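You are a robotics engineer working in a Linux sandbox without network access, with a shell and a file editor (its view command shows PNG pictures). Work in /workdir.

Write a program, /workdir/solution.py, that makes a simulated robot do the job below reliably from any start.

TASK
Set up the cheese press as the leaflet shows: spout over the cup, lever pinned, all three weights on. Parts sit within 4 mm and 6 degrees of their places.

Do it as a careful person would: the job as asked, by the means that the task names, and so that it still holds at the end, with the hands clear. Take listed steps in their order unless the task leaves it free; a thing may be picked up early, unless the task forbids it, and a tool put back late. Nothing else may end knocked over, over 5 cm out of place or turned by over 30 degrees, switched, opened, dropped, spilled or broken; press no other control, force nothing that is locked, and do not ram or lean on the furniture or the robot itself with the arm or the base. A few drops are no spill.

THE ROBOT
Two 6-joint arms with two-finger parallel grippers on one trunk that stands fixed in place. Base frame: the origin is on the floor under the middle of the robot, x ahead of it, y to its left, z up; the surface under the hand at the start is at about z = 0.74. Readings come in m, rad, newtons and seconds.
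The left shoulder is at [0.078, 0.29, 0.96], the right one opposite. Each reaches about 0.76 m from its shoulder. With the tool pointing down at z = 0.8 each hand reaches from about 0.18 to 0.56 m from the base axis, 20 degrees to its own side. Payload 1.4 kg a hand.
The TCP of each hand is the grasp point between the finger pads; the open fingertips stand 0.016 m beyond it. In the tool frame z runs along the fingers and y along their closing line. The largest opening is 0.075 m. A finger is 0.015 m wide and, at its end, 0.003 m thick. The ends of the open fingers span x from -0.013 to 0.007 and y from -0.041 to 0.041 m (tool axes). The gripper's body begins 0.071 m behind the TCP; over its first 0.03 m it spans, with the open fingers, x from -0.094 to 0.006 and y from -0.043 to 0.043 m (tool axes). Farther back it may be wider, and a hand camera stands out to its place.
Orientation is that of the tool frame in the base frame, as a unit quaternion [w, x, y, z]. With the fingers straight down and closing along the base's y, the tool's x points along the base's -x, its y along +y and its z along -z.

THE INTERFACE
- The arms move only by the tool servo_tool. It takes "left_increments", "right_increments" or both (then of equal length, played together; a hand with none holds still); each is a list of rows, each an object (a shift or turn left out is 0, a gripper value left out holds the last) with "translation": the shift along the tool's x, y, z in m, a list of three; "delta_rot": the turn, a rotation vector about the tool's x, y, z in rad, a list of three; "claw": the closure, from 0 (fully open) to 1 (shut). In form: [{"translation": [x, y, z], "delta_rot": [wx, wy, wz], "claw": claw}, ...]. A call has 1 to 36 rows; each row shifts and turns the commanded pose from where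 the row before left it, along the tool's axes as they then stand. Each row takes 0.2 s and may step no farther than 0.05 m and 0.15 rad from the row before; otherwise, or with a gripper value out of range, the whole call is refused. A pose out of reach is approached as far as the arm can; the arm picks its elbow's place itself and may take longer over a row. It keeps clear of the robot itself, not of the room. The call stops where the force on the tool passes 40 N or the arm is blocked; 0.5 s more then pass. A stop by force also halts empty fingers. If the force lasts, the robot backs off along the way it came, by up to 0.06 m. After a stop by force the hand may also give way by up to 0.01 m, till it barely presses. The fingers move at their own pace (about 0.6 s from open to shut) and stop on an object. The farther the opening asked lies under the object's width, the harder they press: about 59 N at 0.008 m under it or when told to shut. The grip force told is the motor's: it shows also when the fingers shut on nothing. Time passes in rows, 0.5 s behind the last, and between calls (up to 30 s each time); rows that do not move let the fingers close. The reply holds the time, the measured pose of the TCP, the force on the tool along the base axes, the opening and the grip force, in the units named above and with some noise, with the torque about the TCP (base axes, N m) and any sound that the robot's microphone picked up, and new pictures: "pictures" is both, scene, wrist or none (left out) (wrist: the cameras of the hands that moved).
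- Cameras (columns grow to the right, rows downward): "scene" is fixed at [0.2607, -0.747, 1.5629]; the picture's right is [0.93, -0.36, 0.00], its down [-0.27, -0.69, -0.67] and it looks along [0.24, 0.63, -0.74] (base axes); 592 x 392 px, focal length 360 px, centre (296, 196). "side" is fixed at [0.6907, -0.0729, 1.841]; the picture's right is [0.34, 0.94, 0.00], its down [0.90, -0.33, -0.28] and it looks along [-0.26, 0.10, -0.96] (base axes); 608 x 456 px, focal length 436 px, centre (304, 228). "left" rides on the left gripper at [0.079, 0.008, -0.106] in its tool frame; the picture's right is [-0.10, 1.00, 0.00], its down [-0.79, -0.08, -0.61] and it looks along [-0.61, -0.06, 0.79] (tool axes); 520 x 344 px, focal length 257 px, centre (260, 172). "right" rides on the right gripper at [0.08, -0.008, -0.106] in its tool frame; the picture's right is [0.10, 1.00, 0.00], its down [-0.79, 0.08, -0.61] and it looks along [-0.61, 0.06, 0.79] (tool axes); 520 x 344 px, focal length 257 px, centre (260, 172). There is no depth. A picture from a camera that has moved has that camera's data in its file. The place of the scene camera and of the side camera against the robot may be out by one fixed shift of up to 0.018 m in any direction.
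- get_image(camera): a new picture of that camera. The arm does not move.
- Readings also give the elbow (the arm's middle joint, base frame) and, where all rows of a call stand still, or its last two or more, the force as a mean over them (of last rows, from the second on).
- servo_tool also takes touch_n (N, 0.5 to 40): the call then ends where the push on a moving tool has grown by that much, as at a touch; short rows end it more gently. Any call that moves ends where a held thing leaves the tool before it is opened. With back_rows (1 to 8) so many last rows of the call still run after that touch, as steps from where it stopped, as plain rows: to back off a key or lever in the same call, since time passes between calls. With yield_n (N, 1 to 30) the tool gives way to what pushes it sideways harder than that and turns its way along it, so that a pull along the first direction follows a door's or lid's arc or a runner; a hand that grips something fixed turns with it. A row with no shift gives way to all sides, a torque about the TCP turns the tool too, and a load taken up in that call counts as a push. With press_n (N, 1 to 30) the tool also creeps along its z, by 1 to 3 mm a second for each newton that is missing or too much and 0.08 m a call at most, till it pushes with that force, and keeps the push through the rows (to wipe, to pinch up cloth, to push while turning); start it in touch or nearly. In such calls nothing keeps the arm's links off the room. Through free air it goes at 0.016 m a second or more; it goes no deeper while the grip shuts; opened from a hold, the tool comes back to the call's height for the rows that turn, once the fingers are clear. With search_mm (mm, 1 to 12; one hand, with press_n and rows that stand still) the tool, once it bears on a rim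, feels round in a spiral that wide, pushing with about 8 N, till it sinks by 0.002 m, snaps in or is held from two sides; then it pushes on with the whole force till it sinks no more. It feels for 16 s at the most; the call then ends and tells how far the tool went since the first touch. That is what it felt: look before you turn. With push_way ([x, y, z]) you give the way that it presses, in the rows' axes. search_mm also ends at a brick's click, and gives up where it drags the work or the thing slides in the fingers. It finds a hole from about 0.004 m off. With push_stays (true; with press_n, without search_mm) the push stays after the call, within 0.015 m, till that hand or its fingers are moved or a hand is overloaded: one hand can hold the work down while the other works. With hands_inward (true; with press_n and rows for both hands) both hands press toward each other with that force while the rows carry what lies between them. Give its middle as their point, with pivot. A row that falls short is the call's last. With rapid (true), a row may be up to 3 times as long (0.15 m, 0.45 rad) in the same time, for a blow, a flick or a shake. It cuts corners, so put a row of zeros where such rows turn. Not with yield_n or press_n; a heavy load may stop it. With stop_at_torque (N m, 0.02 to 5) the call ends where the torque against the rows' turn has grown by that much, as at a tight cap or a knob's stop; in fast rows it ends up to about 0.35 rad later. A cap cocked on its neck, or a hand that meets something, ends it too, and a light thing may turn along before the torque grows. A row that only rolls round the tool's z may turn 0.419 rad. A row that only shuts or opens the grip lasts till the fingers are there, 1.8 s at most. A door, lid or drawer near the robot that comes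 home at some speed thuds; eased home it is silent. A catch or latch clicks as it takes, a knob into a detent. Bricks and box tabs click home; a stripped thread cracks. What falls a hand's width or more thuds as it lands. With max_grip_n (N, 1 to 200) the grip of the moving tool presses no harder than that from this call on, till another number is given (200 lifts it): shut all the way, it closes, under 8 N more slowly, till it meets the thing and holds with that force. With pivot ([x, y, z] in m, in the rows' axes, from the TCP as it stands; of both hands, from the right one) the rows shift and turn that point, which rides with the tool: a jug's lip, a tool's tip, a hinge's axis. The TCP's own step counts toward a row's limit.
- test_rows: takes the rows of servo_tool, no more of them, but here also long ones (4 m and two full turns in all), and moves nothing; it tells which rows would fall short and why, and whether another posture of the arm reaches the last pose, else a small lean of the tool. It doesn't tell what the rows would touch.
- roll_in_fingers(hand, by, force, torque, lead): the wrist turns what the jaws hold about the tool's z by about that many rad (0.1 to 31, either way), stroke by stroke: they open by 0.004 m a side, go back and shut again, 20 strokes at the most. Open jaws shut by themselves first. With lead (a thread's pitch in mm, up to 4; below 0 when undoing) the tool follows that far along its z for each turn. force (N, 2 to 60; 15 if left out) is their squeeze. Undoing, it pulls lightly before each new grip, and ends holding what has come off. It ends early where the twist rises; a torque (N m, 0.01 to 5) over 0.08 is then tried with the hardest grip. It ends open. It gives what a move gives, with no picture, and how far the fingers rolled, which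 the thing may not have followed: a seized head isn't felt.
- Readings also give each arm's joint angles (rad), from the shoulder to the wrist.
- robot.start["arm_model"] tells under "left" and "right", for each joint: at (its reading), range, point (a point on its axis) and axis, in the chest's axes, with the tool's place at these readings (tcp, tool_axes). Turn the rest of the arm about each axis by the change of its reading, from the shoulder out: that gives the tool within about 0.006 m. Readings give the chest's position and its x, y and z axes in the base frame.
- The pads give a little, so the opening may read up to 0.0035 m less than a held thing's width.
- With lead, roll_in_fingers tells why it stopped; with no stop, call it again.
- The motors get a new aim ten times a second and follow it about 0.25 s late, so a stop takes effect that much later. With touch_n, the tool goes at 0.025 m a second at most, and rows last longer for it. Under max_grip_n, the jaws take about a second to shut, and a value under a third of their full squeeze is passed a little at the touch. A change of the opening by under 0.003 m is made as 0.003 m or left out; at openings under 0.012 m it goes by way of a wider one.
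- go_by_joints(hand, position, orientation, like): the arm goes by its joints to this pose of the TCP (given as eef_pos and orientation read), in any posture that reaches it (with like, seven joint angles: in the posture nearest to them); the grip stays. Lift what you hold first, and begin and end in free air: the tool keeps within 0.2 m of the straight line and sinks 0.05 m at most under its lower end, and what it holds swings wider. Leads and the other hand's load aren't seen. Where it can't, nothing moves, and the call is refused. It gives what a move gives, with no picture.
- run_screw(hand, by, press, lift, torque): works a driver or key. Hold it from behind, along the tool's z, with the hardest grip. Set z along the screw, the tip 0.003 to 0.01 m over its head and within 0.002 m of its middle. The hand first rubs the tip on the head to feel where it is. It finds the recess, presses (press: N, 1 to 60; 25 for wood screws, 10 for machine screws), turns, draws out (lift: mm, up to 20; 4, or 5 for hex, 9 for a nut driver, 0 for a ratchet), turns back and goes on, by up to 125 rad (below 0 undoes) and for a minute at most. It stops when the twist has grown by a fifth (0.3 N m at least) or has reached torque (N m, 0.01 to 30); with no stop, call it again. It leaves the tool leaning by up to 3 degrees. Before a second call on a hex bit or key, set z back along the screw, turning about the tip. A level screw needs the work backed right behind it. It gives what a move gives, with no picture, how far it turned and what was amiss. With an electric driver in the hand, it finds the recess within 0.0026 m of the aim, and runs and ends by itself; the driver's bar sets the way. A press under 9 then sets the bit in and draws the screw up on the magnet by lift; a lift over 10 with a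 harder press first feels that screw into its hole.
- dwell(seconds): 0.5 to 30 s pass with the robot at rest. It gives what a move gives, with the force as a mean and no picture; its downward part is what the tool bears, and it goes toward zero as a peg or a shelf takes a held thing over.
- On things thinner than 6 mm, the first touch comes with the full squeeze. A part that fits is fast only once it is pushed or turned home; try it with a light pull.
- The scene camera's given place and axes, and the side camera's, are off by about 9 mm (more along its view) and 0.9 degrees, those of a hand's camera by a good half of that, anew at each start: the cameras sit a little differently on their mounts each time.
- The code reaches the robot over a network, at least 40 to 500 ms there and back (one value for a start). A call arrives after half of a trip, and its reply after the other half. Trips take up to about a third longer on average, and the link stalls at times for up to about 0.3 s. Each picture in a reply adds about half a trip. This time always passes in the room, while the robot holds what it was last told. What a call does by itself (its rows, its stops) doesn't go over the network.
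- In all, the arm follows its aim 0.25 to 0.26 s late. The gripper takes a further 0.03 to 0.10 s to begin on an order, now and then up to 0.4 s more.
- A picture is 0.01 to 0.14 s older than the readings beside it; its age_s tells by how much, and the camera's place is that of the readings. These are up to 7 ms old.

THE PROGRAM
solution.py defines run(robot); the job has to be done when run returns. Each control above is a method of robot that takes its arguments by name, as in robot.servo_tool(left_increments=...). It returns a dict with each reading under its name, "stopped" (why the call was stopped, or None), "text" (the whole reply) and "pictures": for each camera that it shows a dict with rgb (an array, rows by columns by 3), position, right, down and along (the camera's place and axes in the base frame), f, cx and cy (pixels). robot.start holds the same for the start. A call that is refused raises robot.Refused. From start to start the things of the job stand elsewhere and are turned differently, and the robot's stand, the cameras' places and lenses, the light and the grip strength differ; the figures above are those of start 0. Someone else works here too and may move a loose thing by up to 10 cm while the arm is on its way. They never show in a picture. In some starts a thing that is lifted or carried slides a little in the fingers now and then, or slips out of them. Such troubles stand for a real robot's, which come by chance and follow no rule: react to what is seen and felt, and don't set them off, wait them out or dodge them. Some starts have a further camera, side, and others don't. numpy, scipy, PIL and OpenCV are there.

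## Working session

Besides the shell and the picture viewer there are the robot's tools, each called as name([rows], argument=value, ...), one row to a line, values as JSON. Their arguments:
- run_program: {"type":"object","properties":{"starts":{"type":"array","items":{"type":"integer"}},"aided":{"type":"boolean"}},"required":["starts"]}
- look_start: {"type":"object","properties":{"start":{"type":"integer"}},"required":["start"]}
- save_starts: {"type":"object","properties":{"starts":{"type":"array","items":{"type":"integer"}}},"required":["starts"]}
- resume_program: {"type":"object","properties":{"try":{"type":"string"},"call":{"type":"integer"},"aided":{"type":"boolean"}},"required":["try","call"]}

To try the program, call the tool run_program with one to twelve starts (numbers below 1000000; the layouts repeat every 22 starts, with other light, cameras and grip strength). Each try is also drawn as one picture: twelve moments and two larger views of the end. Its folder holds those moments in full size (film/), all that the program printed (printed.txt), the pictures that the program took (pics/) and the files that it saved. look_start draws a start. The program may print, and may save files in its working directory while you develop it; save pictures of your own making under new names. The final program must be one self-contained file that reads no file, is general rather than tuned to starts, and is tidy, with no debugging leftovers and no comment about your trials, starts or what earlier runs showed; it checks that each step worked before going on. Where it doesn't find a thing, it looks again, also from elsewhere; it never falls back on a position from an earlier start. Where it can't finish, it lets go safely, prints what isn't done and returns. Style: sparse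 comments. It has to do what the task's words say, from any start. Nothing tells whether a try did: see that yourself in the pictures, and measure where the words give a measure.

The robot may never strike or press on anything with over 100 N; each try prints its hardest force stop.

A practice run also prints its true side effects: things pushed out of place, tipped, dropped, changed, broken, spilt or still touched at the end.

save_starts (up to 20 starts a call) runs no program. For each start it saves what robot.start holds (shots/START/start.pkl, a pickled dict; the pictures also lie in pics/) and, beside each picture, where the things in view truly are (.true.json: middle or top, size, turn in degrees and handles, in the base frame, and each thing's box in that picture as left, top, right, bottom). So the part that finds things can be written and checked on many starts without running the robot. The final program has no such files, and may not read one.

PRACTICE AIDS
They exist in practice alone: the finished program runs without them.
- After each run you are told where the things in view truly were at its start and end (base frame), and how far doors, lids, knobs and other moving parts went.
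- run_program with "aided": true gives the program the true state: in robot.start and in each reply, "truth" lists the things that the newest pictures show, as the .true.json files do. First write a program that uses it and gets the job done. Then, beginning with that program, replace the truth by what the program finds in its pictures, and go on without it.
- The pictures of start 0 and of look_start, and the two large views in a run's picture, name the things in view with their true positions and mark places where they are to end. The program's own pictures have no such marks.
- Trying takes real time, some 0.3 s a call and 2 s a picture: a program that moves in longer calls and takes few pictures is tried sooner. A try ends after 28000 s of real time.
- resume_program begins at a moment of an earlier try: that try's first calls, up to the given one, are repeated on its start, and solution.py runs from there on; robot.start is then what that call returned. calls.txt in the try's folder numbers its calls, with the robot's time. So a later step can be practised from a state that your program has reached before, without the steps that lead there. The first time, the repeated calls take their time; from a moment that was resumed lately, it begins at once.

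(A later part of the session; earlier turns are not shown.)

```bash
cd /workdir && wc -l src/*.py && cat src/j_job.py
```

```text
   173 src/a_geometry.py
   250 src/b_shapes.py
   253 src/c_world.py
    41 src/d_body.py
   363 src/e_vision.py
   259 src/f_search.py
   175 src/g_room.py
   300 src/h_plan.py
   298 src/i_pilot.py
   673 src/j_job.py
  2785 total


# ------------------------------------------------------------------ the job

class Step:
    """Where a part belongs on its support, how deep it goes in and with how much play; in mm and degrees."""

    def __init__(self, name, support, at, depth, play, marks=((0, 0, 0),), way=-Z, lean=0, watched=False, squeeze=200):
        self.name, self.support, self.at, self.way = name, support, shift(*at), way
        self.depth, self.play, self.marks = depth * MM, play * MM, np.array(marks) * MM
        self.lean, self.watched, self.squeeze = lean * DEG, watched, squeeze


STEPS = [
    Step('cup', 'base', (0, -113, 5.5), 4.2, 2.0, squeeze=14),
    Step('pan', 'base', (0, 0, 48), 7, 1.3),
    Step('mold', 'pan', (0, 0, 4.5), 4.5, 1.3),
    Step('follower', 'mold', (0, 0, 37.3), 21.5, 2),
    Step('post', 'base', (90, 0, 26), 22, 1.5, [(0, -17, 0), (0, 17, 0)], lean=6.5, watched=True),
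    Step('bar', 'base', (0, 0, 140), 68, 1.5, [(-90, 0, 0), (90, 0, 0)], watched=True),
    Step('plunger', 'bar', (0, 0, -16.5), 34.5, 1.5, [(-10, 0, 0), (10, 0, 0)], lean=6.5),
    Step('lever', 'base', (56, 0, 177), 31, 1.5, [(-146, 0, 0), (34, 0, 0)], watched=True),
    Step('pin', 'base', (-90, -8, 187), 42, 1.2, [(0, 33, 0), (0, 13, 0)], Y, watched=True),
    Step('spindle', 'lever', (145, 0, 1), 19, 1.2, lean=9, watched=True),
    *[Step(f'weight {n + 1}', 'spindle', (0, 0, 22 + 15 * n), 58 - 15 * n, 1.8) for n in range(3)]]
HOVER = 0.022
LEVER = Step('lever', 'base', (56, 0, 177), 0, 0, [(-146, 0, 10)])


class Fit:
    """A held part on its way into its place."""

    stride, nudging = 11 * MM, 2.5

    def __init__(self, job, thing, step, berth):
        self.job, self.thing, self.step, self.berth = job, thing, step, berth
        self.arm, self.other = thing.holder, job.world.other(thing.holder)
        self.support, self.watched = job.world.things[step.support], False
        self.turn = thing.turns[turn_of(inv(berth.grip @ thing.local) @ thing.turns).argmin()]
        self.axes = job.seat(step)[:3, :3]
        self.way = self.axes @ step.way

    def target(self, gap, offset=EYE):
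        return self.job.seat(self.step, gap) @ offset @ self.turn @ inv(self.thing.local)

    @property
    def marks(self):
        return apply(self.thing.local @ inv(self.turn), self.step.marks)

    @property
    def miss(self):
        return (apply(inv(self.job.seat(self.step)) @ self.arm.tool, self.marks) - self.step.marks).mean(0)

    @property
    def gap(self):
        return -self.miss @ self.step.way

    @property
    def seated(self):
        """Whether the part is all the way down, and in its place rather than beside it."""
        return self.gap < 3 * MM and norm(np.cross(self.miss, self.step.way)) < 6 * MM

    def line_up(self, gap, within, most, offset=EYE):
        weights = np.eye(3) - 0.75 * bool(gap) * np.outer(self.way, self.way)
        self.job.bring(self.arm, self.target(gap, offset), within, self.marks, most, weights)

    def move(self, gap, offset=EYE, push=0.0, sideways=np.zeros(3)):
        return {self.arm: (self.target(gap, offset), push * self.way + self.axes @ sideways, self.marks.mean(0))}

    def observe(self):
        """Looks at the part and its support; tells whether the part was seen."""
        lever = self.job.world.things['lever']
        self.support.unsettle((0.15, 0.15, 0.05), (0.02, 0.02, 0.05))
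        if self.thing.kind in ('spindle', 'weight'):
            lever.loosen(spread(0.1, (0.3, 0.3, 0.05)), lever.pose @ shift(-100, 0, 10))
        wanted = [self.support] + [self.other.held] * bool(self.other.held)
        seen = self.job.watch_load(self.arm, *wanted, free=self.gap > self.step.depth)
        seen = self.watched and self.thing in self.job.look(self.other, self.thing, *wanted) or seen
        if not self.job.world.base.known:
            raise Trouble('the base has moved')
        return seen

    def tip_in(self):
        """Leans the part so that a corner dips into the hole, and slides it against the far walls."""
        depth, arm = self.step.depth, self.arm
        sides = unit(grid((-1, 1), (-1, 1), (0,)))
        leans = nudge(np.c_[0 * sides, np.cross(Z, sides) * self.step.lean])
        Q = arm.solve(self.target(depth, leans))
        k = np.argmin(np.minimum(strain(arm, Q) + crowding(Room(arm).clearance(Q)), 50) + arm.world.random.random(4))
        start = pose(-sides[k] * (1.8 * MM + 0.1 * np.abs(self.step.marks).max())) @ leans[k]
        self.line_up(depth + 6 * MM, MM, 4, start)
        self.job.shove([self.move(depth - 4 * MM, start), self.move(depth - 2 * MM, start, 2)])
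        self.job.shove([self.move(depth - 2 * MM, leans[k], 2, 4 * sides[k]),
                        self.move(depth - 5 * MM, between(EYE, leans[k], 2)[0], 3)])
        return self.gap < depth - 3 * MM

    def sway(self, gap, push, side):
        """A move that swings the part's tip to one side, about the mouth of the hole."""
        step = self.step
        mouth = pose(step.marks.mean(0) - step.way * max(step.depth - gap, 0))
        swing = nudge(np.r_[0, 0, 0, np.cross(step.way, side) * 1.5 * DEG])
        return self.move(gap, mouth @ swing @ inv(mouth), push, self.nudging * side)

    def press(self, push, wiggle=False):
        gap, across = self.gap - np.sign(push) * 2 * MM, np.cross(self.step.way, X)
        angles = self.arm.world.random.uniform(0, 7) + 1.05 * np.arange(8 * wiggle)
        moves = [self.sway(gap, push, math.cos(a) * across + math.sin(a) * X) for a in angles]
        self.job.shove(moves + [self.sway(gap, push, 0 * X)], 0.006)
        self.job.shove([self.sway(self.gap - np.sign(push) * MM, 0, 0 * X)], 0.006)

    def slide(self, goal, patience=4):
        """Moves the part in or out, pressing and wiggling where it sticks; tells whether it got to that gap."""
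        sign, stalls = np.sign(self.gap - goal), 0
        for _ in range(24):
            before, lead = self.gap, self.arm.lead
            left = sign * (before - goal)
            if left < 2.5 * MM or stalls > patience:
                break
            if stalls:
                self.press(sign * max(stalls, 2), stalls > 1)
                stalls = 0 if sign * (before - self.gap) > 1.5 * MM else stalls + 1
            else:
                stride = min(self.stride, max(6 * MM, left - 3 * MM), left + 2 * MM)
                self.job.glide(self.arm, self.target(before - sign * stride), 0.5, 4 * MM)
                if sign * (before - self.gap) < 0.4 * stride:
                    self.arm.lead, stalls = lead, 1
        return left < 2.5 * MM

    def sink(self):
        home = self.slide(0)
        if home:
            self.press(1.5)
        return home

    def prepare(self, again):
        if self.step.watched or again:
            mouth = self.job.seat(self.step, self.step.depth) @ self.turn
            self.watched |= self.job.spot(self.other, self.thing, self.step, mouth)

    def enter(self):
        step = self.step
        self.line_up(step.depth + 9 * MM, 2 * MM, 2)
        if not self.observe():
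            self.job.unsure = True
            raise Trouble('it is not seen in the hand')
        if self.thing.reversed:
            raise Trouble('it is the wrong way round')
        lead = self.arm.lead
        if not step.lean:
            self.line_up(step.depth + 4 * MM, 0.5 * step.play, 5)
        if not step.lean or self.tip_in():
            self.sink()
        for last in (False, True):
            self.arm.lead = lead
            self.job.glide(self.arm, self.arm.tool, 0)
            self.observe()
            if last or not 3 * MM < self.gap < step.depth - 3 * MM or not self.sink():
                return self.seated

    def withdraw(self):
        """Draws the part out again, or leaves it where it is stuck."""
        with suppress(Trouble):
            if self.slide(self.step.depth + 6 * MM):
                self.job.glide(self.arm, self.target(self.step.depth + HOVER), 0.3, 0.008)
        if self.gap < self.step.depth - 3 * MM:
            self.job.set_free(self.arm, self.berth, self.job.world.base)
            raise Trouble('it is stuck')

    def run(self):
        job = self.job
        job.travel(self.arm, self.arm.solve(self.target(self.step.depth + HOVER)))
        seen = self.observe()
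        if not seen:
            job.check_load(self.arm)
        for attempt in range(4):
            try:
                self.prepare(attempt or not seen)
                if self.enter():
                    break
            except Trouble:
                if self.arm.emptied or self.gap > self.step.depth + 3 * MM:
                    raise
                if self.seated:
                    break
                self.withdraw()
                raise
            self.withdraw()
        else:
            raise Trouble('it does not go in')
        job.set_free(self.arm, self.berth, self.support)
        seen = [self.thing in job.look(arm, self.thing, self.support) for arm in (self.arm, self.other)[:1 + self.watched]]
        if not (any(seen) and job.in_place(self.thing, self.step)):
            self.thing.unsettle(1.5, 2)
            self.thing.known = bool(job.look_over([self.thing], self.support, 2))


class PinFit(Fit):
    """Once the pin is in the front prong, the other hand holds the lever level until the pin has passed through it."""

    stride, nudging = 8 * MM, 1.5

    def observe(self):
        self.job.cradle()
        return super().observe()

    def take_lever(self):
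        job, lever = self.job, self.job.world.things['lever']
        room = Room(self.other, [lever], self.arm.solve(self.target(0)))
        fits = berths(self.other, lever, lever.pose, grips_for(lever), 0.01 * UP, room=room)
        cost = fits.cost + 6 * np.abs(fits.grip[:, 0, 3] + 0.1) + job.dislike(lever.pose @ fits.grip)
        if np.isinf(cost.min()):
            raise Trouble('the lever cannot be held')
        job.take(self.other, lever, some(fits, cost.argmin()), 200)
        self.lever = Fit(job, lever, LEVER, self.other.berth)

    def lever_offset(self, right, up):
        """Moves the lever's hole by some millimetres; the lever rocks on the plunger."""
        return shift(right - 56) @ rot(1, up / 90) @ shift(56)

    def sway(self, gap, push, side):
        move = super().sway(gap, push, side)
        if self.other.held:
            move.update(self.lever.move(0, self.tap @ self.lever_offset(2 * side[0], 2 * side[2]), 0, -1.2 * side))
        return move

    def thread(self):
        """Tries the lever at its reckoned place and round it, until the pin passes."""
        self.observe()
        self.take_lever()
        for n, tap in enumerate(((0, 0), (0, 0), (0, -2), (0, 2), (2, 0), (-2, 0))):
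            self.tap = self.lever_offset(*tap)
            for _ in range(1 if n else 2):
                self.observe()
                self.lever.line_up(0, 0.6 * MM, 4, self.tap)
            if self.slide(19 * MM, 3) or self.gap < 24 * MM:
                break
            self.slide(34 * MM, 3)
        self.job.set_free(self.other, self.other.berth, self.job.world.base)
        self.lever.thing.fitted = True
        self.prepare(True)
        self.observe()
        return self.gap < 28 * MM

    def sink(self):
        return (self.gap < 28 * MM or self.slide(33.5 * MM) and self.thread()) and super().sink()


class Job(Pilot):
    unsure, shunned, reason = False, (), 'it would not stay'

    def seat(self, step, gap=0.0):
        T = self.world.things[step.support].pose @ pose(-gap * step.way) @ step.at
        if step.support in ('pan', 'mold'):
            T = pose(np.r_[self.world.base.pose[:2, 3] - T[:2, 3], 0] / 2) @ T
        return T

    def misfit(self, thing, step):
        """How far a part is from its place, by what angle it leans and by what angle it is turned."""
        off = inv(self.seat(step)) @ thing.pose
        axis = 1 if thing.kind == 'pin' else 2
        centre = np.zeros(3) if thing.kind == 'pan' else thing.shape.middle
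        return (norm(apply(off, centre) - centre), math.acos(min(off[axis, axis], 1)),
                turn_of(off @ thing.turns).min() if len(thing.turns) < 3 else 0.0)

    def in_place(self, thing, step, within=3.5 * MM):
        far, lean, turn = self.misfit(thing, step)
        return (thing.known and far < within + 4 * MM * (thing.kind == 'lever') and turn < 5 * DEG
                and lean < (3 if step.depth < 8 * MM else 5.5) * DEG)

    def cradle(self):
        """Takes in that the forks keep the lever in line."""
        self.world.assume(self.world.things['lever'], self.world.base, self.seat(LEVER), spread((50, 0.6, 50), (2, 20, 0.3)))

    def settle(self, thing, step):
        """Takes in that a part is in its place."""
        thing.fitted, seat = True, self.seat(step)
        thing.attach(self.world.things[step.support])
        if thing.kind == 'lever':
            self.cradle()
        elif thing.kind not in ('pin', 'spindle'):
            level = seat @ thing.turns[turn_of(inv(thing.pose) @ seat @ thing.turns).argmin()]
            self.world.assume(thing, thing.parent, level, spread((step.play / MM,) * 2 + (1,), (0.5, 0.5, 90)))

    def dislike(self, tools):
        """A cost for the poses near those at which a grip has just failed."""
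        return sum(1.5 * ((turn_of(inv(T) @ tools) < 0.3) & (norm(T[:3, 3] - tools[:, :3, 3], axis=1) < 0.03))
                   for T in self.shunned)

    def take(self, arm, thing, berth, squeeze):
        """Goes round a thing, watching it on the way, and grips it; a hand that holds it lets go."""
        def target(gap):
            return thing.pose @ pose(gap * berth.way) @ berth.grip

        planned, seen, giver = target(0), False, thing.holder
        self.shunned += planned,
        self.travel(arm, arm.solve(target(STANDOFF)), berth.opening)
        for gap, within in ((0.02, 3 * MM), (0, 1.3 * MM)):
            seen |= thing in self.look(arm, thing)
            off = twist_of(inv(planned) @ target(0))
            if not thing.known or norm(off[:3]) > 7 * MM or norm(off[3:]) > 9 * DEG:
                if gap == 0:
                    self.glide(arm, pose(planned[:3, :3] @ inv(berth.grip)[:3, :3] @ berth.way * STANDOFF) @ planned)
                self.shunned = ()
                raise Trouble('it has moved')
            if not seen:
                thing.known = bool(thing.holder) or thing.fitted
                raise Trouble('it is not to be seen')
            self.bring(arm, target(gap), within)
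        self.grip(arm, 0, max_grip_n=squeeze)
        T = thing.pose
        if not -5.5 * MM < arm.width - berth.width < 4 * MM:
            self.let_go(arm, berth, T)
            thing.unsettle(5, 5)
            raise Trouble('the grip is amiss')
        if giver:
            self.grip(giver, giver.berth.opening, max_grip_n=200)
< truncated lines 328-385 >
...oint(inv(each.pose) @ pose(centre))
                weight = 0.05 * sight.weight * np.exp(-(cdist(apply(each.pose, sight.rows[:, 0]), marks).min(1) / 0.055) ** 2)
                doubt = doubt + np.linalg.inv(A.T @ (A * weight[:, None]) + np.linalg.inv(spread(10, turn)))
            return np.linalg.inv(doubt)

        own = information(Eye(world, worker, worker.tool, worker.width)) + np.linalg.inv(spread(2, 2))
        seats = np.array([self.seat(step, gap) for gap in (0, step.depth / 2)])
        path = worker.solve(seats @ inv(self.seat(step)) @ T @ inv(thing.local))
        path = path[slack(path) > 0]
        beads = body_beads(worker.frames(path), WIDEST).reshape(-1, 3)
        return self.view_from(
            arm, viewpoints(arm, marks, 0.15, 0.34),
            lambda eye, _: 1 / np.trace(shifts @ np.linalg.solve(own + information(eye), shifts.T)),
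            (beads, np.tile(GIRTH, len(path))) if len(path) else None)

    def set_free(self, arm, berth, parent=None):
        thing, arm.held = arm.held, None
        T = arm.tool @ inv(berth.grip)
        with suppress(Trouble):
            self.glide(arm, arm.tool, 0)
        thing.attach(parent)
        thing.unsettle(1, 1.5)
        self.let_go(arm, berth, T)

    def put_down(self, arm, thing, T, berth):
        """Sets the held thing on the table at the pose T."""
        turn = berth.grip @ thing.local
        self.travel(arm, arm.solve(shift(z=35) @ T @ berth.grip))
        self.check_load(arm)
        with suppress(Trouble):
            self.bring(arm, shift(z=8) @ T @ turn @ inv(thing.local), 2 * MM)
            self.glide(arm, shift(z=-6) @ T @ turn @ inv(thing.local), 0, 4 * MM)
        self.set_free(arm, berth)
        lay_down(thing, 3)
        if thing not in self.look(arm, thing):
            thing.known = False
            self.seek(thing, thing.middle)

    def hand_over(self, giver, thing, move, squeeze):
        self.travel(giver, giver.solve(move.at @ inv(thing.local)))
        self.check_load(giver)
        giver.berth = move.berth
        self.take(self.world.other(giver), thing, move.second, squeeze)

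    def convey(self, thing, move, lift, squeeze):
        """Makes a planned move, unless only the last part of the way is left; tells whether it did."""
        arm = move.arm
        self.park(self.world.other(arm))
        if not thing.holder:
            self.take(arm, thing, move.first, squeeze)
            self.glide(arm, pose(lift) @ arm.tool, 0.5, 0.01)
            self.check_load(arm)
        elif move.kind == 'relay':
            self.put_down(arm, thing, move.at, move.berth)
            self.unsure = False
        elif move.kind == 'handover':
            self.hand_over(arm, thing, move, squeeze)
        else:
            return False
        return True

    def choose(self, thing, goal, carry, lift, fitters, askew=False):
        """Plans the next move, with more grips to choose from if the usual ones won't do."""
        for thing.awkward in (False, True):
            move = plan(thing, goal, carry, lift, fitters, self.dislike, askew)
            if move and move.cost < 9:
                break
        return move

    def way_back(self, thing):
        """The next move that returns a held thing to where it was picked up."""
        move = self.choose(thing, shift(z=3) @ thing.origin, LIFT, LIFT, self.world.arms, True)
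        return move._replace(kind='relay', at=thing.origin) if move and move.kind == 'fit' else move

    def advance(self, thing, step, aside):
        """Makes the next move that brings a part nearer to its place, or aside; tells whether it has been laid aside."""
        world, seat, holder = self.world, self.seat(step), thing.holder
        carry = -(seat[:3, :3] @ step.way) * (step.depth + HOVER)
        lodged = world.things[step.support].fitted or step.support == 'base'
        lift = carry if lodged and norm(thing.pose[:3, 3] - seat[:3, 3]) < step.depth + 0.01 else LIFT
        fitters = [] if aside or self.unsure else [world.left] if thing.kind == 'pin' else world.arms
        move = self.choose(thing, seat, carry, lift, fitters)
        if holder and not move:
            move = fitters and self.choose(thing, seat, carry, lift, []) or self.way_back(thing)
        if not move:
            if holder or np.isfinite(effort(thing)) or not (self.make_room(thing) or self.rake(thing)):
                thing.known = bool(holder)
                raise Trouble('no way to grip it')
        elif not self.convey(thing, move, lift, step.squeeze):
            (PinFit if thing.kind == 'pin' else Fit)(self, thing, step, move.berth).run()
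            if not self.in_place(thing, step):
                raise Trouble('it is not in its place')
        return aside and holder and not thing.holder

    def locate(self, *things):
        for thing in (self.world.base, *things):
            if not thing.known:
                self.seek(thing, thing.middle if thing.middle[2] > 0.7 else None)

    def look_in_place(self, thing, step):
        """Looks whether a lost part has come to sit in its place."""
        last, seat, support = thing.pose, self.seat(step), self.world.things[step.support]
        seat = seat @ thing.turns[turn_of(inv(last) @ seat @ thing.turns).argmin()]
        thing.reset(inv(support.pose) @ seat, about_middle(thing.shape, seat, spread(1, 1)), support)
        thing.known, there = True, False
        try:
            there = all(self.look_over([thing], support) and thing.share > GOOD_SHARE for _ in range(2))
        finally:
            thing.known = there and self.in_place(thing, step)
            if not thing.known:
                thing.reset(last, spread(1, 1))

    def mount(self, step, aside=False):
        """Brings a part to its place, or out of the way, whatever happens to it meanwhile."""
        thing, troubles, self.shunned = self.world.things[step.name], 0, ()
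        for _ in range(24):
            try:
                near = norm((thing.pose - self.seat(step))[:3, 3]) < step.depth + 0.05
                self.locate()
                if not (thing.known or aside) and (near or troubles > 1):
                    self.look_in_place(thing, step)
                self.locate(thing)
                if thing.reversed:
                    thing.reset(thing.local @ END_FOR_END, spread(1, 0.5), thing.parent)
                    thing.votes = 8.0
                if not aside and not thing.holder and self.in_place(thing, step):
                    self.settle(thing, step)
                    return True
                if self.advance(thing, step, aside):
                    return True
            except Trouble as trouble:
                self.recover(thing, trouble)
                troubles += 1
                self.unsure |= troubles % 3 == 0 and bool(thing.holder)
            if troubles > (2 if aside and not thing.holder else 9):
                break
        return False

    def recover(self, thing, trouble):
        self.reason = trouble
        for arm in self.world.arms:
            held = arm.held
            if held and arm.emptied:
                held.attach(None)
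                arm.held, held.known, self.unsure = None, False, False
            elif held and held is not thing:
                with suppress(Trouble):
                    self.set_free(arm, arm.berth, self.world.base)
                held.fitted = thing.kind == 'pin'

    def loose(self):
        pairs = [(step, self.world.things[step.name]) for step in STEPS]
        return [(step, thing) for step, thing in pairs if thing.known and not thing.fitted]

    def make_room(self, thing):
        """Lays aside the nearest loose part that hinders a grip on a thing; tells whether there was one."""
        others = [pair for pair in self.loose() if pair[1] is not thing]
        others.sort(key=lambda pair: norm(pair[1].middle - thing.middle))
        for n, (step, _) in enumerate(others[:5]):
            if np.isfinite(effort(thing, [other for _, other in others[:n + 1]])):
                return np.isfinite(effort(others[n][1])) and self.mount(step, True)
        return False

    def push(self, thing, lever, T, stroke):
        """Brings the held lever to the pose T behind a thing and begins a stroke, with the other hand watching."""
        arm, other, before, way = lever.holder, self.world.other(lever.holder), thing.middle, unit(stroke)
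        self.travel(arm, arm.solve(shift(z=25) @ T @ inv(lever.local)))
        self.watch_load(arm, thing)
        path = arm.solve(pose(np.array([0 * way, 0.06 * way])) @ T @ inv(lever.local))
        watched = self.face(other, [thing], (body_beads(arm.frames(path), WIDEST).reshape(-1, 3), np.tile(GIRTH, 2)))
        if watched:
            self.look(other, thing, lever)
        if not thing.known or norm(thing.middle - before) > 0.01:
            raise Trouble('it has moved')
        T = pose((thing.middle - before) * (1, 1, 0)) @ T @ inv(lever.local)
        tip = max(apply(lever.local, grid((-0.163, 0.163), (0,), (0.01,))), key=norm)
        self.bring(arm, shift(z=5) @ T, 2 * MM, tip[None])
        for length in (0.01, 0.03, 0.05):
            self.glide(arm, pose(length * way) @ T, 0.4, 3 * MM)
        self.glide(arm, pose(0.03 * way + 0.02 * UP) @ T, 0)
        thing.local = pose(0.04 * way) @ thing.local
        thing.unsettle((5, 5, 0), (0, 0, 15))
        thing.known = watched and thing in self.look(other, thing) and thing.share > GOOD_SHARE

    def rake(self, thing):
        """Pushes a thing that no hand can grip to a handier place, with the end of the lever; tells whether it is there."""
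        step, lever = next((pair for pair in self.loose() if pair[1].kind == 'lever'), (None, thing))
        for _ in range(30 * (lever is not thing)):
            try:
                self.locate(lever, thing)
                found = effort(thing, [other for _, other in self.loose()]) > 5 and sweep(thing, lever)
                move = found and self.choose(lever, *found, LIFT, self.world.arms)
                if not move:
                    break
                if not self.convey(lever, move, LIFT, step.squeeze):
                    self.push(thing, lever, *found)
            except Trouble as trouble:
                self.recover(lever, trouble)
        return lever is not thing and bool(lever.holder) and self.mount(step, True)

    def clear_the_way(self):
        """Lays aside the parts that the growing press would put out of reach."""
        world, places, built, gone = self.world, {'base': self.world.base.pose}, [], []
        for step in STEPS:
            thing = world.things[step.name]
            if built and thing.known and not thing.fitted and effort(thing, gone, built) > min(effort(thing) + 3, 30):
                self.mount(step, True)
            places[step.name] = places[step.support] @ step.at
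            built.append((thing.shape, places[step.name]))
            gone.append(thing)

    def unburden(self, thing):
        """Lays aside what lies on a part."""
        for step, other in self.loose():
            if thing.known and other is not thing:
                P = apply(pose(np.outer((0.3, 0.6, 1), LIFT)) @ thing.pose, thing.shape.probes)
                if gaps_to(other.shape, other.pose, P, 0).min() < 0:
                    self.mount(step, True)

    def look_over(self, things, beside, least=1):
        """Looks at some things from fresh places, until each was seen so many times; gives those that were seen."""
        counts = dict.fromkeys(things, 0)
        for arm in self.world.arms * 2:
            wanted = [thing for thing in things if counts[thing] < least and thing.known]
            if wanted:
                self.park(self.world.other(arm))
                if self.face(arm, wanted):
                    for thing in set(self.look(arm, beside, *wanted)) & set(wanted):
                        counts[thing] += 1
        return [thing for thing in things if counts[thing] and thing.known]

    def mind_the_spout(self):
        """Turns the pan back, under whatever it bears, if it has been knocked round."""
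        pan, step = self.world.things['pan'], STEPS[1]
        for _ in range(3):
            if not pan.fitted or self.misfit(pan, step)[2] < 4 * DEG:
                return
            move = self.choose(pan, self.seat(step), 0 * UP, 0 * UP, self.world.arms)
            with suppress(Trouble):
                if move and move.kind == 'fit':
                    self.park(self.world.other(move.arm))
                    self.take(move.arm, pan, move.first, 30)
                    for _ in range(2):
                        for T in between(pan.pose, self.seat(step), 1 + int(self.misfit(pan, step)[2] / 0.1)):
                            self.bring(move.arm, T @ inv(pan.local), 1.5 * MM, most=3)
                        self.watch_load(move.arm, free=False)
            if pan.holder:
                self.set_free(move.arm, move.berth, self.world.base)
                pan.fitted = True
                self.look(move.arm, pan, self.world.base)

    def inspect(self):
        """Looks the press over; a part that is not in its place counts as loose again."""
        things = [self.world.things[step.name] for step in STEPS]
        for thing in things:
            thing.unsettle(0.3, 0.2)
        seen = self.look_over(things, self.world.base)
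        self.mind_the_spout()
        for step, thing in zip(STEPS, things):
            thing.known = thing in seen
            thing.fitted = self.in_place(thing, step, 5 * MM)

    def assemble(self):
        things = [self.world.things[step.name] for step in STEPS]
        self.clear_the_way()
        for _ in range(3):
            for n, (step, thing) in enumerate(zip(STEPS, things)):
                if not thing.fitted:
                    if n and any(later.fitted for later in things[n:]):
                        raise Trouble(f'the {step.name} has shifted')
                    self.unburden(thing)
                    if not self.mount(step):
                        raise Trouble(f'{step.name}: {self.reason}')
                    self.mind_the_spout()
            self.inspect()
            if all(thing.fitted for thing in things):
                return

    def finish(self):
        """Lays down whatever is still held and takes the hands away."""
        for step in STEPS:
            if self.world.things[step.name].holder:
                self.mount(step, True)
        for arm in self.world.arms * 2:
            with suppress(Trouble):
                if arm.held:
                    self.set_free(arm, arm.berth)
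                self.park(arm)


def run(robot):
    job = Job(robot)
    try:
        job.survey()
        job.assemble()
    except Trouble as trouble:
        print('Stopped:', trouble)
    job.finish()
    missing = [step.name for step in STEPS if not job.world.things[step.name].fitted]
    print('Not done: ' + ', '.join(missing) if missing else 'The press is set up.')
```

```bash
cd /workdir && cat src/i_pilot.py
```

```text
# ------------------------------------------------------- moving and looking

MOST_LEAD = np.r_[[0.016] * 3, [0.06] * 3]


def apart(A, B):
    """Shift and turn from A to B, along the room's axes."""
    return np.r_[B[:3, 3] - A[:3, 3], twist_of(B @ inv(A))[3:]]


def led(T, lead):
    return pose(T[..., :3, 3] + lead[..., :3], nudge(lead)[..., :3, :3] @ T[..., :3, :3])


def within_limits(arm, poses):
    return chain(arm.side, np.clip(joints_for(arm.side, np.array(poses)), LOW + 0.02, HIGH - 0.02))[6]


def viewpoints(arm, points, near, far, n=5000):
    """Postures in which the camera has one of the points in the free part of its picture."""
    random = arm.world.random
    H = heading(*random.uniform((-120, 0, -110), (120, 105, 110), (n, 3)).T)
    spots = unit(np.c_[random.uniform((-0.5, -0.45), (0.5, -0.12), (n, 2)), np.ones(n)]) * random.uniform(near, far, (n, 1))
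    spots = (H[:, :3, :3] @ apply(arm.camera.local, spots)[..., None])[..., 0]
    Q = arm.solve(pose(random.choice(points, n) - spots) @ H)
    return Q[(strain(arm, Q) < 0.7) & (slack(Q) > 0.2) & (np.abs(Q[:, 4] - HALF) < 1.0)]


class Pilot:
    def __init__(self, robot):
        self.robot, self.world = robot, World(robot.start)
        self.views = []

    def servo(self, paths, opening=None, **options):
        """Plays the commanded poses of one arm or both, and comes to rest."""
        paths, rows = {arm: np.concatenate([[arm.command], within_limits(arm, poses)]) for arm, poses in paths.items()}, {}
        for arm, poses in paths.items():
            rows[arm] = [{'translation': t[:3].tolist(), 'delta_rot': t[3:].tolist()}
                         for t in twist_of(inv(poses[:-1]) @ poses[1:])] + [{}]
            if opening is not None:
                rows[arm][0]['claw'] = float(np.clip(1 - opening / WIDEST, 0, 1))
        for part in np.array_split(np.arange(len(poses)), 1 + (len(poses) - 1) // 36):
            increments = {arm.name + '_increments': [rows[arm][i] for i in part] for arm in rows}
            try:
                reply = self.robot.servo_tool(**increments, **options)
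            except self.robot.Refused as refusal:
                raise Trouble(refusal)
            fault = reply['stopped'] or any('reach' in key for key in reply) and 'out of reach'
            for arm in self.world.arms:
                arm.width = reply[arm.name + '_width']
            for arm, poses in paths.items():
                arm.read(reply, joints_for(arm.side, poses[part]))
                arm.command = poses[min(part[-1] + 1, len(poses) - 1)]
                if fault:
                    arm.command, arm.lead, arm.drag = arm.reading, np.zeros(6), np.zeros(6)
                    arm.leeway = max(0.88 * arm.leeway, 0.028)
            if fault:
                raise Trouble(fault)

    def grip(self, arm, opening, **options):
        self.servo({arm: [arm.command]}, opening, **options)

    def travel(self, arm, goal, opening=None, make_way=True):
        """Goes by a free way to a posture."""
        width, other = arm.width if opening is None else opening, self.world.other(arm)
        if slack(goal) <= 0:
            raise Trouble('out of reach')
        stops = route(arm, goal, width)
        if stops is None and make_way and not other.held and not other.parked:
            self.travel(other, other.home, WIDEST, False)
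            stops = route(arm, goal, width)
        if stops is None:
            raise Trouble('no free way')
        Q = np.concatenate([np.linspace(a, b, 30, endpoint=False) for a, b in zip([arm.q] + stops, stops)] + [[goal]])
        T = chain(arm.side, Q)[6]
        tips = apply(T @ arm.held.local, arm.held.shape.skin[:4]) if arm.held else T[:, None, :3, 3]
        effort = np.maximum.reduce([norm(np.diff(T[:, :3, 3], axis=0), axis=1) / 0.032,
                                    norm(np.diff(tips, axis=0), axis=2).max(1) / 0.04,
                                    turn_of(inv(T[:-1]) @ T[1:]) / 0.11, np.abs(np.diff(Q, axis=0)).max(1) / 0.12])
        done = np.r_[0, np.cumsum(effort)]
        effort = effort * (1 + np.exp(-done[:-1]) + 1.5 * np.exp(done[1:] - done[-1])) * (1.25 if arm.held else 1)
        done = np.r_[0, np.cumsum(effort + 1e-9)]
        times = np.linspace(0, done[-1], 2 + int(done[-1]))[1:]
        Q = np.stack([np.interp(times, done, column) for column in Q.T], 1)
        fading = np.outer(np.exp(-times / 4), apart(arm.aim(arm.q), arm.command))
        try:
            self.servo({arm: led(arm.aim(Q), fading)}, opening)
        except Trouble:
            arm.barred.append(Q[min(norm(Q - arm.q, axis=1).argmin() + 2, len(Q) - 1)])
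            raise
        arm.barred = []
        arm.lead = np.clip(0.7 * apart(arm.aim(arm.q), arm.command), -MOST_LEAD / 2, MOST_LEAD / 2)

    def park(self, arm):
        other = self.world.other(arm)
        if not arm.held and not arm.parked:
            try:
                self.travel(arm, arm.home, WIDEST)
            except Trouble:
                if other.held:
                    self.travel(other, other.home)
                self.travel(arm, arm.home, WIDEST)

    def shove(self, moves, step=0.004):
        """Moves tools straight through true poses, at each of which they push with a force at a point of theirs."""
        paths = {arm: [arm.command] for arm in moves[0]}
        for move in moves:
            aims = {arm: led(arm.aim(arm.solve(T), *push), arm.lead) for arm, (T, *push) in move.items()}
            change = norm(np.reshape([apart(paths[arm][-1], aims[arm]) for arm in aims], (-1, 2, 3)), axis=2)
            stretched = any(joints_for(arm.side, T)[2] < 0.75 for arm in aims for T in (paths[arm][-1], aims[arm]))
            count = 1 + int((change / (min(step, 0.004) if stretched else step, 0.06)).max())
            for arm, aim in aims.items():
                paths[arm] += list(between(paths[arm][-1], aim, count))
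        self.servo({arm: poses[1:] for arm, poses in paths.items()})

    def glide(self, arm, T, learn=0.7, step=0.014):
        """Moves the tool straight toward a true pose, and learns by how much the command has to lead."""
        self.shove([{arm: (T,)}], step)
        arm.lead = np.clip(arm.lead + learn * (apart(arm.aim(arm.q), arm.command) - arm.lead), -MOST_LEAD, MOST_LEAD)

    def bring(self, arm, T, within, marks=np.zeros((1, 3)), most=4, weights=np.eye(3)):
        """Glides until the marks, given in the tool's frame, are near enough to where the pose T has them."""
        lead = arm.lead
        for _ in range(most):
            miss = norm((apply(arm.tool, marks) - apply(T, marks)) @ weights, axis=1).max()
            if miss < within and turn_of(inv(T) @ arm.tool) < 1.2 * DEG:
                return
            self.glide(arm, T)
        if norm(arm.tool[:3, 3] - T[:3, 3]) > 0.012:
            arm.lead = lead
            self.glide(arm, arm.tool, 0)
            raise Trouble('the hand is held up')

    def snap(self, arm):
        view = View(self.world, arm, self.robot.get_image(camera=arm.name)['pictures'][arm.name])
        self.views = self.views[-11:] + [view]
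        return view

    def follow(self, view, thing, closely):
        """Tracks a thing in a picture, allowing for some slip if it isn't just where it was."""
        if thing.holder:
            thing.loosen(spread((0.3, 0.05, 0.3), (0.1, 0.4, 0.1)), thing.holder.tool)
            slip = finger_slip(thing)
        else:
            turn, lift = min(12, 0.6 / thing.shape.radius), 0.1 if thing is self.world.base else 1
            slip = about_middle(thing.shape, thing.pose, spread((7, 7, 1.5 * lift), (lift, lift, turn)))
            slip *= 0.06 if thing.fitted else 1
        return track(view, thing, slip, 0.78 if closely else 0.35)

    def look(self, arm, *wanted, rested=False):
        """Takes a picture and brings the known things up to date; gives those that were seen."""
        view, seen = self.snap(arm), []
        eye = view.pose[:3, 3]
        things = sorted(self.world.known(), key=lambda t: norm(t.middle - eye) / t.shape.radius ** 0.5)
        for thing in things:
            if thing in wanted or len(seen) < 6 and norm(thing.middle - eye) < 0.55:
                state = self.follow(view, thing, thing in wanted)
                if thing.kind == 'pan' and thing.fitted and thing.share:
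                    follow_spout(view, thing)
                seen += [thing] * bool(state)
                if state and thing.kind == 'lever':
                    thing.votes = min(thing.votes + holes_agree(view, thing), 40)
                gone = state is False and (thing in wanted or len(view.shows(thing.middle[None], [])))
                if gone and thing is self.world.base and not rested:  # the hand may still be on its way
                    with suppress(Trouble):
                        self.servo({arm: [arm.command] * 20})
                    return self.look(arm, *wanted, rested=True)
                if gone and not thing.holder and not thing.fitted:
                    self.mislay(thing)
        view.pose = arm.camera.pose
        return seen

    def mislay(self, thing):
        thing.known = False

    def view_from(self, arm, Q, rate, keep_off=None, most=70):
        """Goes to the free posture among Q that has the best rating; tells whether there was one."""
        Q = Q[:600]
        Q = Q[Room(arm).clearance(Q, WIDEST) > 0.024]
        if keep_off is not None and len(Q):
            Q = Q[gaps_between(body_beads(arm.frames(Q), WIDEST), GIRTH, *keep_off) > 0.026]
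        Q = Q[:most]
        rates = np.array([rate(Eye(self.world, arm, T, WIDEST), q) for T, q in zip(arm.frames(Q)[6], Q)])
        rates = rates * np.exp(-0.08 * norm((Q - arm.q) * PACE, axis=1))
        for i in np.argsort(-rates)[:3]:
            if rates[i] > 0:
                with suppress(Trouble):
                    self.travel(arm, Q[i], WIDEST, False)
                    return True
        return False

    def face(self, arm, things, keep_off=None):
        """Goes to where the camera has a good view of some things; tells whether it could."""
        def rate(eye, _):
            return sum(min(eye.sight(t.shape, t.pose, eye.screens(t), 40).weight.sum(), 300) ** 0.5 for t in things)

        return self.view_from(arm, viewpoints(arm, [t.middle for t in things], 0.2, 0.34), rate, keep_off, 30)

    def overhead(self, arm, points, near, far):
        """Viewpoints at which the hand stays above anything that may stand on the table."""
        Q = viewpoints(arm, points, near, far, 9000)
        T = arm.frames(Q)[6]
        return Q[(lowest(arm, Q) > CRUISE + 0.01) & (T[:, 0, 3] < 0.62) & (T[:, 2, 2] < -0.6)]

    def calibrate(self, arm):
        """Learns the arm's errors from the base of the press, seen in unlike postures."""
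        base, used = self.world.base, []

        def rate(eye, q):
            novelty = min([1.3] + [norm((q - p) * (0.7, 1, 1, 1, 1.3, 1)) for p in used])
            return min(eye.sight(base.shape, base.pose, eye.screens(base), 60).weight.sum(), 700) * novelty

        for x, y, yaw, pitch in ((0.4, 0.08, 25, 16), (0.42, 0.02, 30, 28), (0.34, 0.14, 15, 20), (0.44, 0.2, 45, 28)) * 2:
            if not base.known:
                lookout = pose((x, -arm.side * y, 1.03)) @ heading(arm.side * yaw, pitch)
                self.travel(arm, joints_for(arm.side, lookout), WIDEST)
            elif not self.view_from(arm, self.overhead(arm, [base.middle - 0.05 * UP], 0.28, 0.42), rate):
                continue
            view = self.snap(arm)
            if not (base.known and track(view, base, least=0.6)):
                base.known = False
                if not (find([view], base, roughly=True) and track(view, base)):
                    continue
                used = used[:2]
            used.append(arm.q)
            if len(used) == 5:
                break
        if len(used) < 3:
            raise Trouble('the base of the press was not found')

    def scan(self, arm, cells, wanted):
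        """Takes the picture that shows most of the places which are still wanted."""
        def shown(eye):
            index = eye.shows(cells, eye.screens())
            return index, np.minimum(0.38 / norm(cells[index] - eye.pose[:3, 3], axis=1), 1.1) ** 3

        def rate(eye, _):
            index, sharpness = shown(eye)
            return np.minimum(wanted[index], 1) @ sharpness

        points = cells[(wanted > 0.5 * wanted.max()) & (arm.side * cells[:, 1] < 0.15)]
        if not len(points) or not self.view_from(arm, self.overhead(arm, points, 0.28, 0.45), rate):
            return False
        self.look(arm)
        index, sharpness = shown(self.views[-1])
        wanted[index] *= np.exp(-0.9 * sharpness)
        return True

    def survey(self):
        world = self.world
        cells = grid(np.arange(0.19, 0.82, 0.04), np.arange(-0.56, 0.57, 0.04), [TABLE + 0.012])
        wanted, views = np.ones(len(cells)), []
        for arm in world.arms:
            find_mount(View(world, arm, self.robot.start['pictures'][arm.name]))
        self.park(world.left)
        for arm in world.arms[::-1]:
            self.calibrate(arm)
            views.append(self.views[-1])
            for _ in range(5):
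                if not world.base.known:
                    self.calibrate(arm)
                if self.scan(arm, cells, wanted):
                    views.append(self.views[-1])
            self.park(arm)
        world.top = Top(views)
        things = list(world.things.values())
        for thing in things * 2:
            if not thing.known:
                find(views, thing)
        for thing in things:
            if not thing.known:
                with suppress(Trouble):
                    self.seek(thing, earlier=views)

    def seek(self, thing, near=None, earlier=()):
        """Looks for a thing, first near where it was and then everywhere, until it is found."""
        world, views = self.world, list(earlier)
        cells = grid(np.arange(0.17, 0.86, 0.035), np.arange(-0.6, 0.61, 0.035), [TABLE + 0.012])
        cells = cells[world.top.beyond(cells) < 0]
        wanted = 0.1 + (0 * cells[:, 0] if near is None else np.exp(-(norm(cells[:, :2] - near[:2], axis=1) / 0.13) ** 2))
        if near is None and earlier:
            wanted += Clues(views, thing).hints(cells)
        for count in range(10):
            free = [arm for arm in world.arms if not arm.held]
            arm = max(free, key=lambda arm: wanted ** 2 @ np.exp(-3 * arm.side * cells[:, 1]))
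            self.park(world.other(arm))
            if self.scan(arm, cells, wanted):
                views = views[-5:] + self.views[-1:]
                for other in world.things.values():
                    if other is world.base and not other.known:
                        other.known = regain(views[-1], other)
                    if not other.known:
                        find(views if views[1:] else self.views[-2:], other, near if count < 3 and other is thing else None)
            if thing.known:
                return
        raise Trouble('it is not to be found')
```

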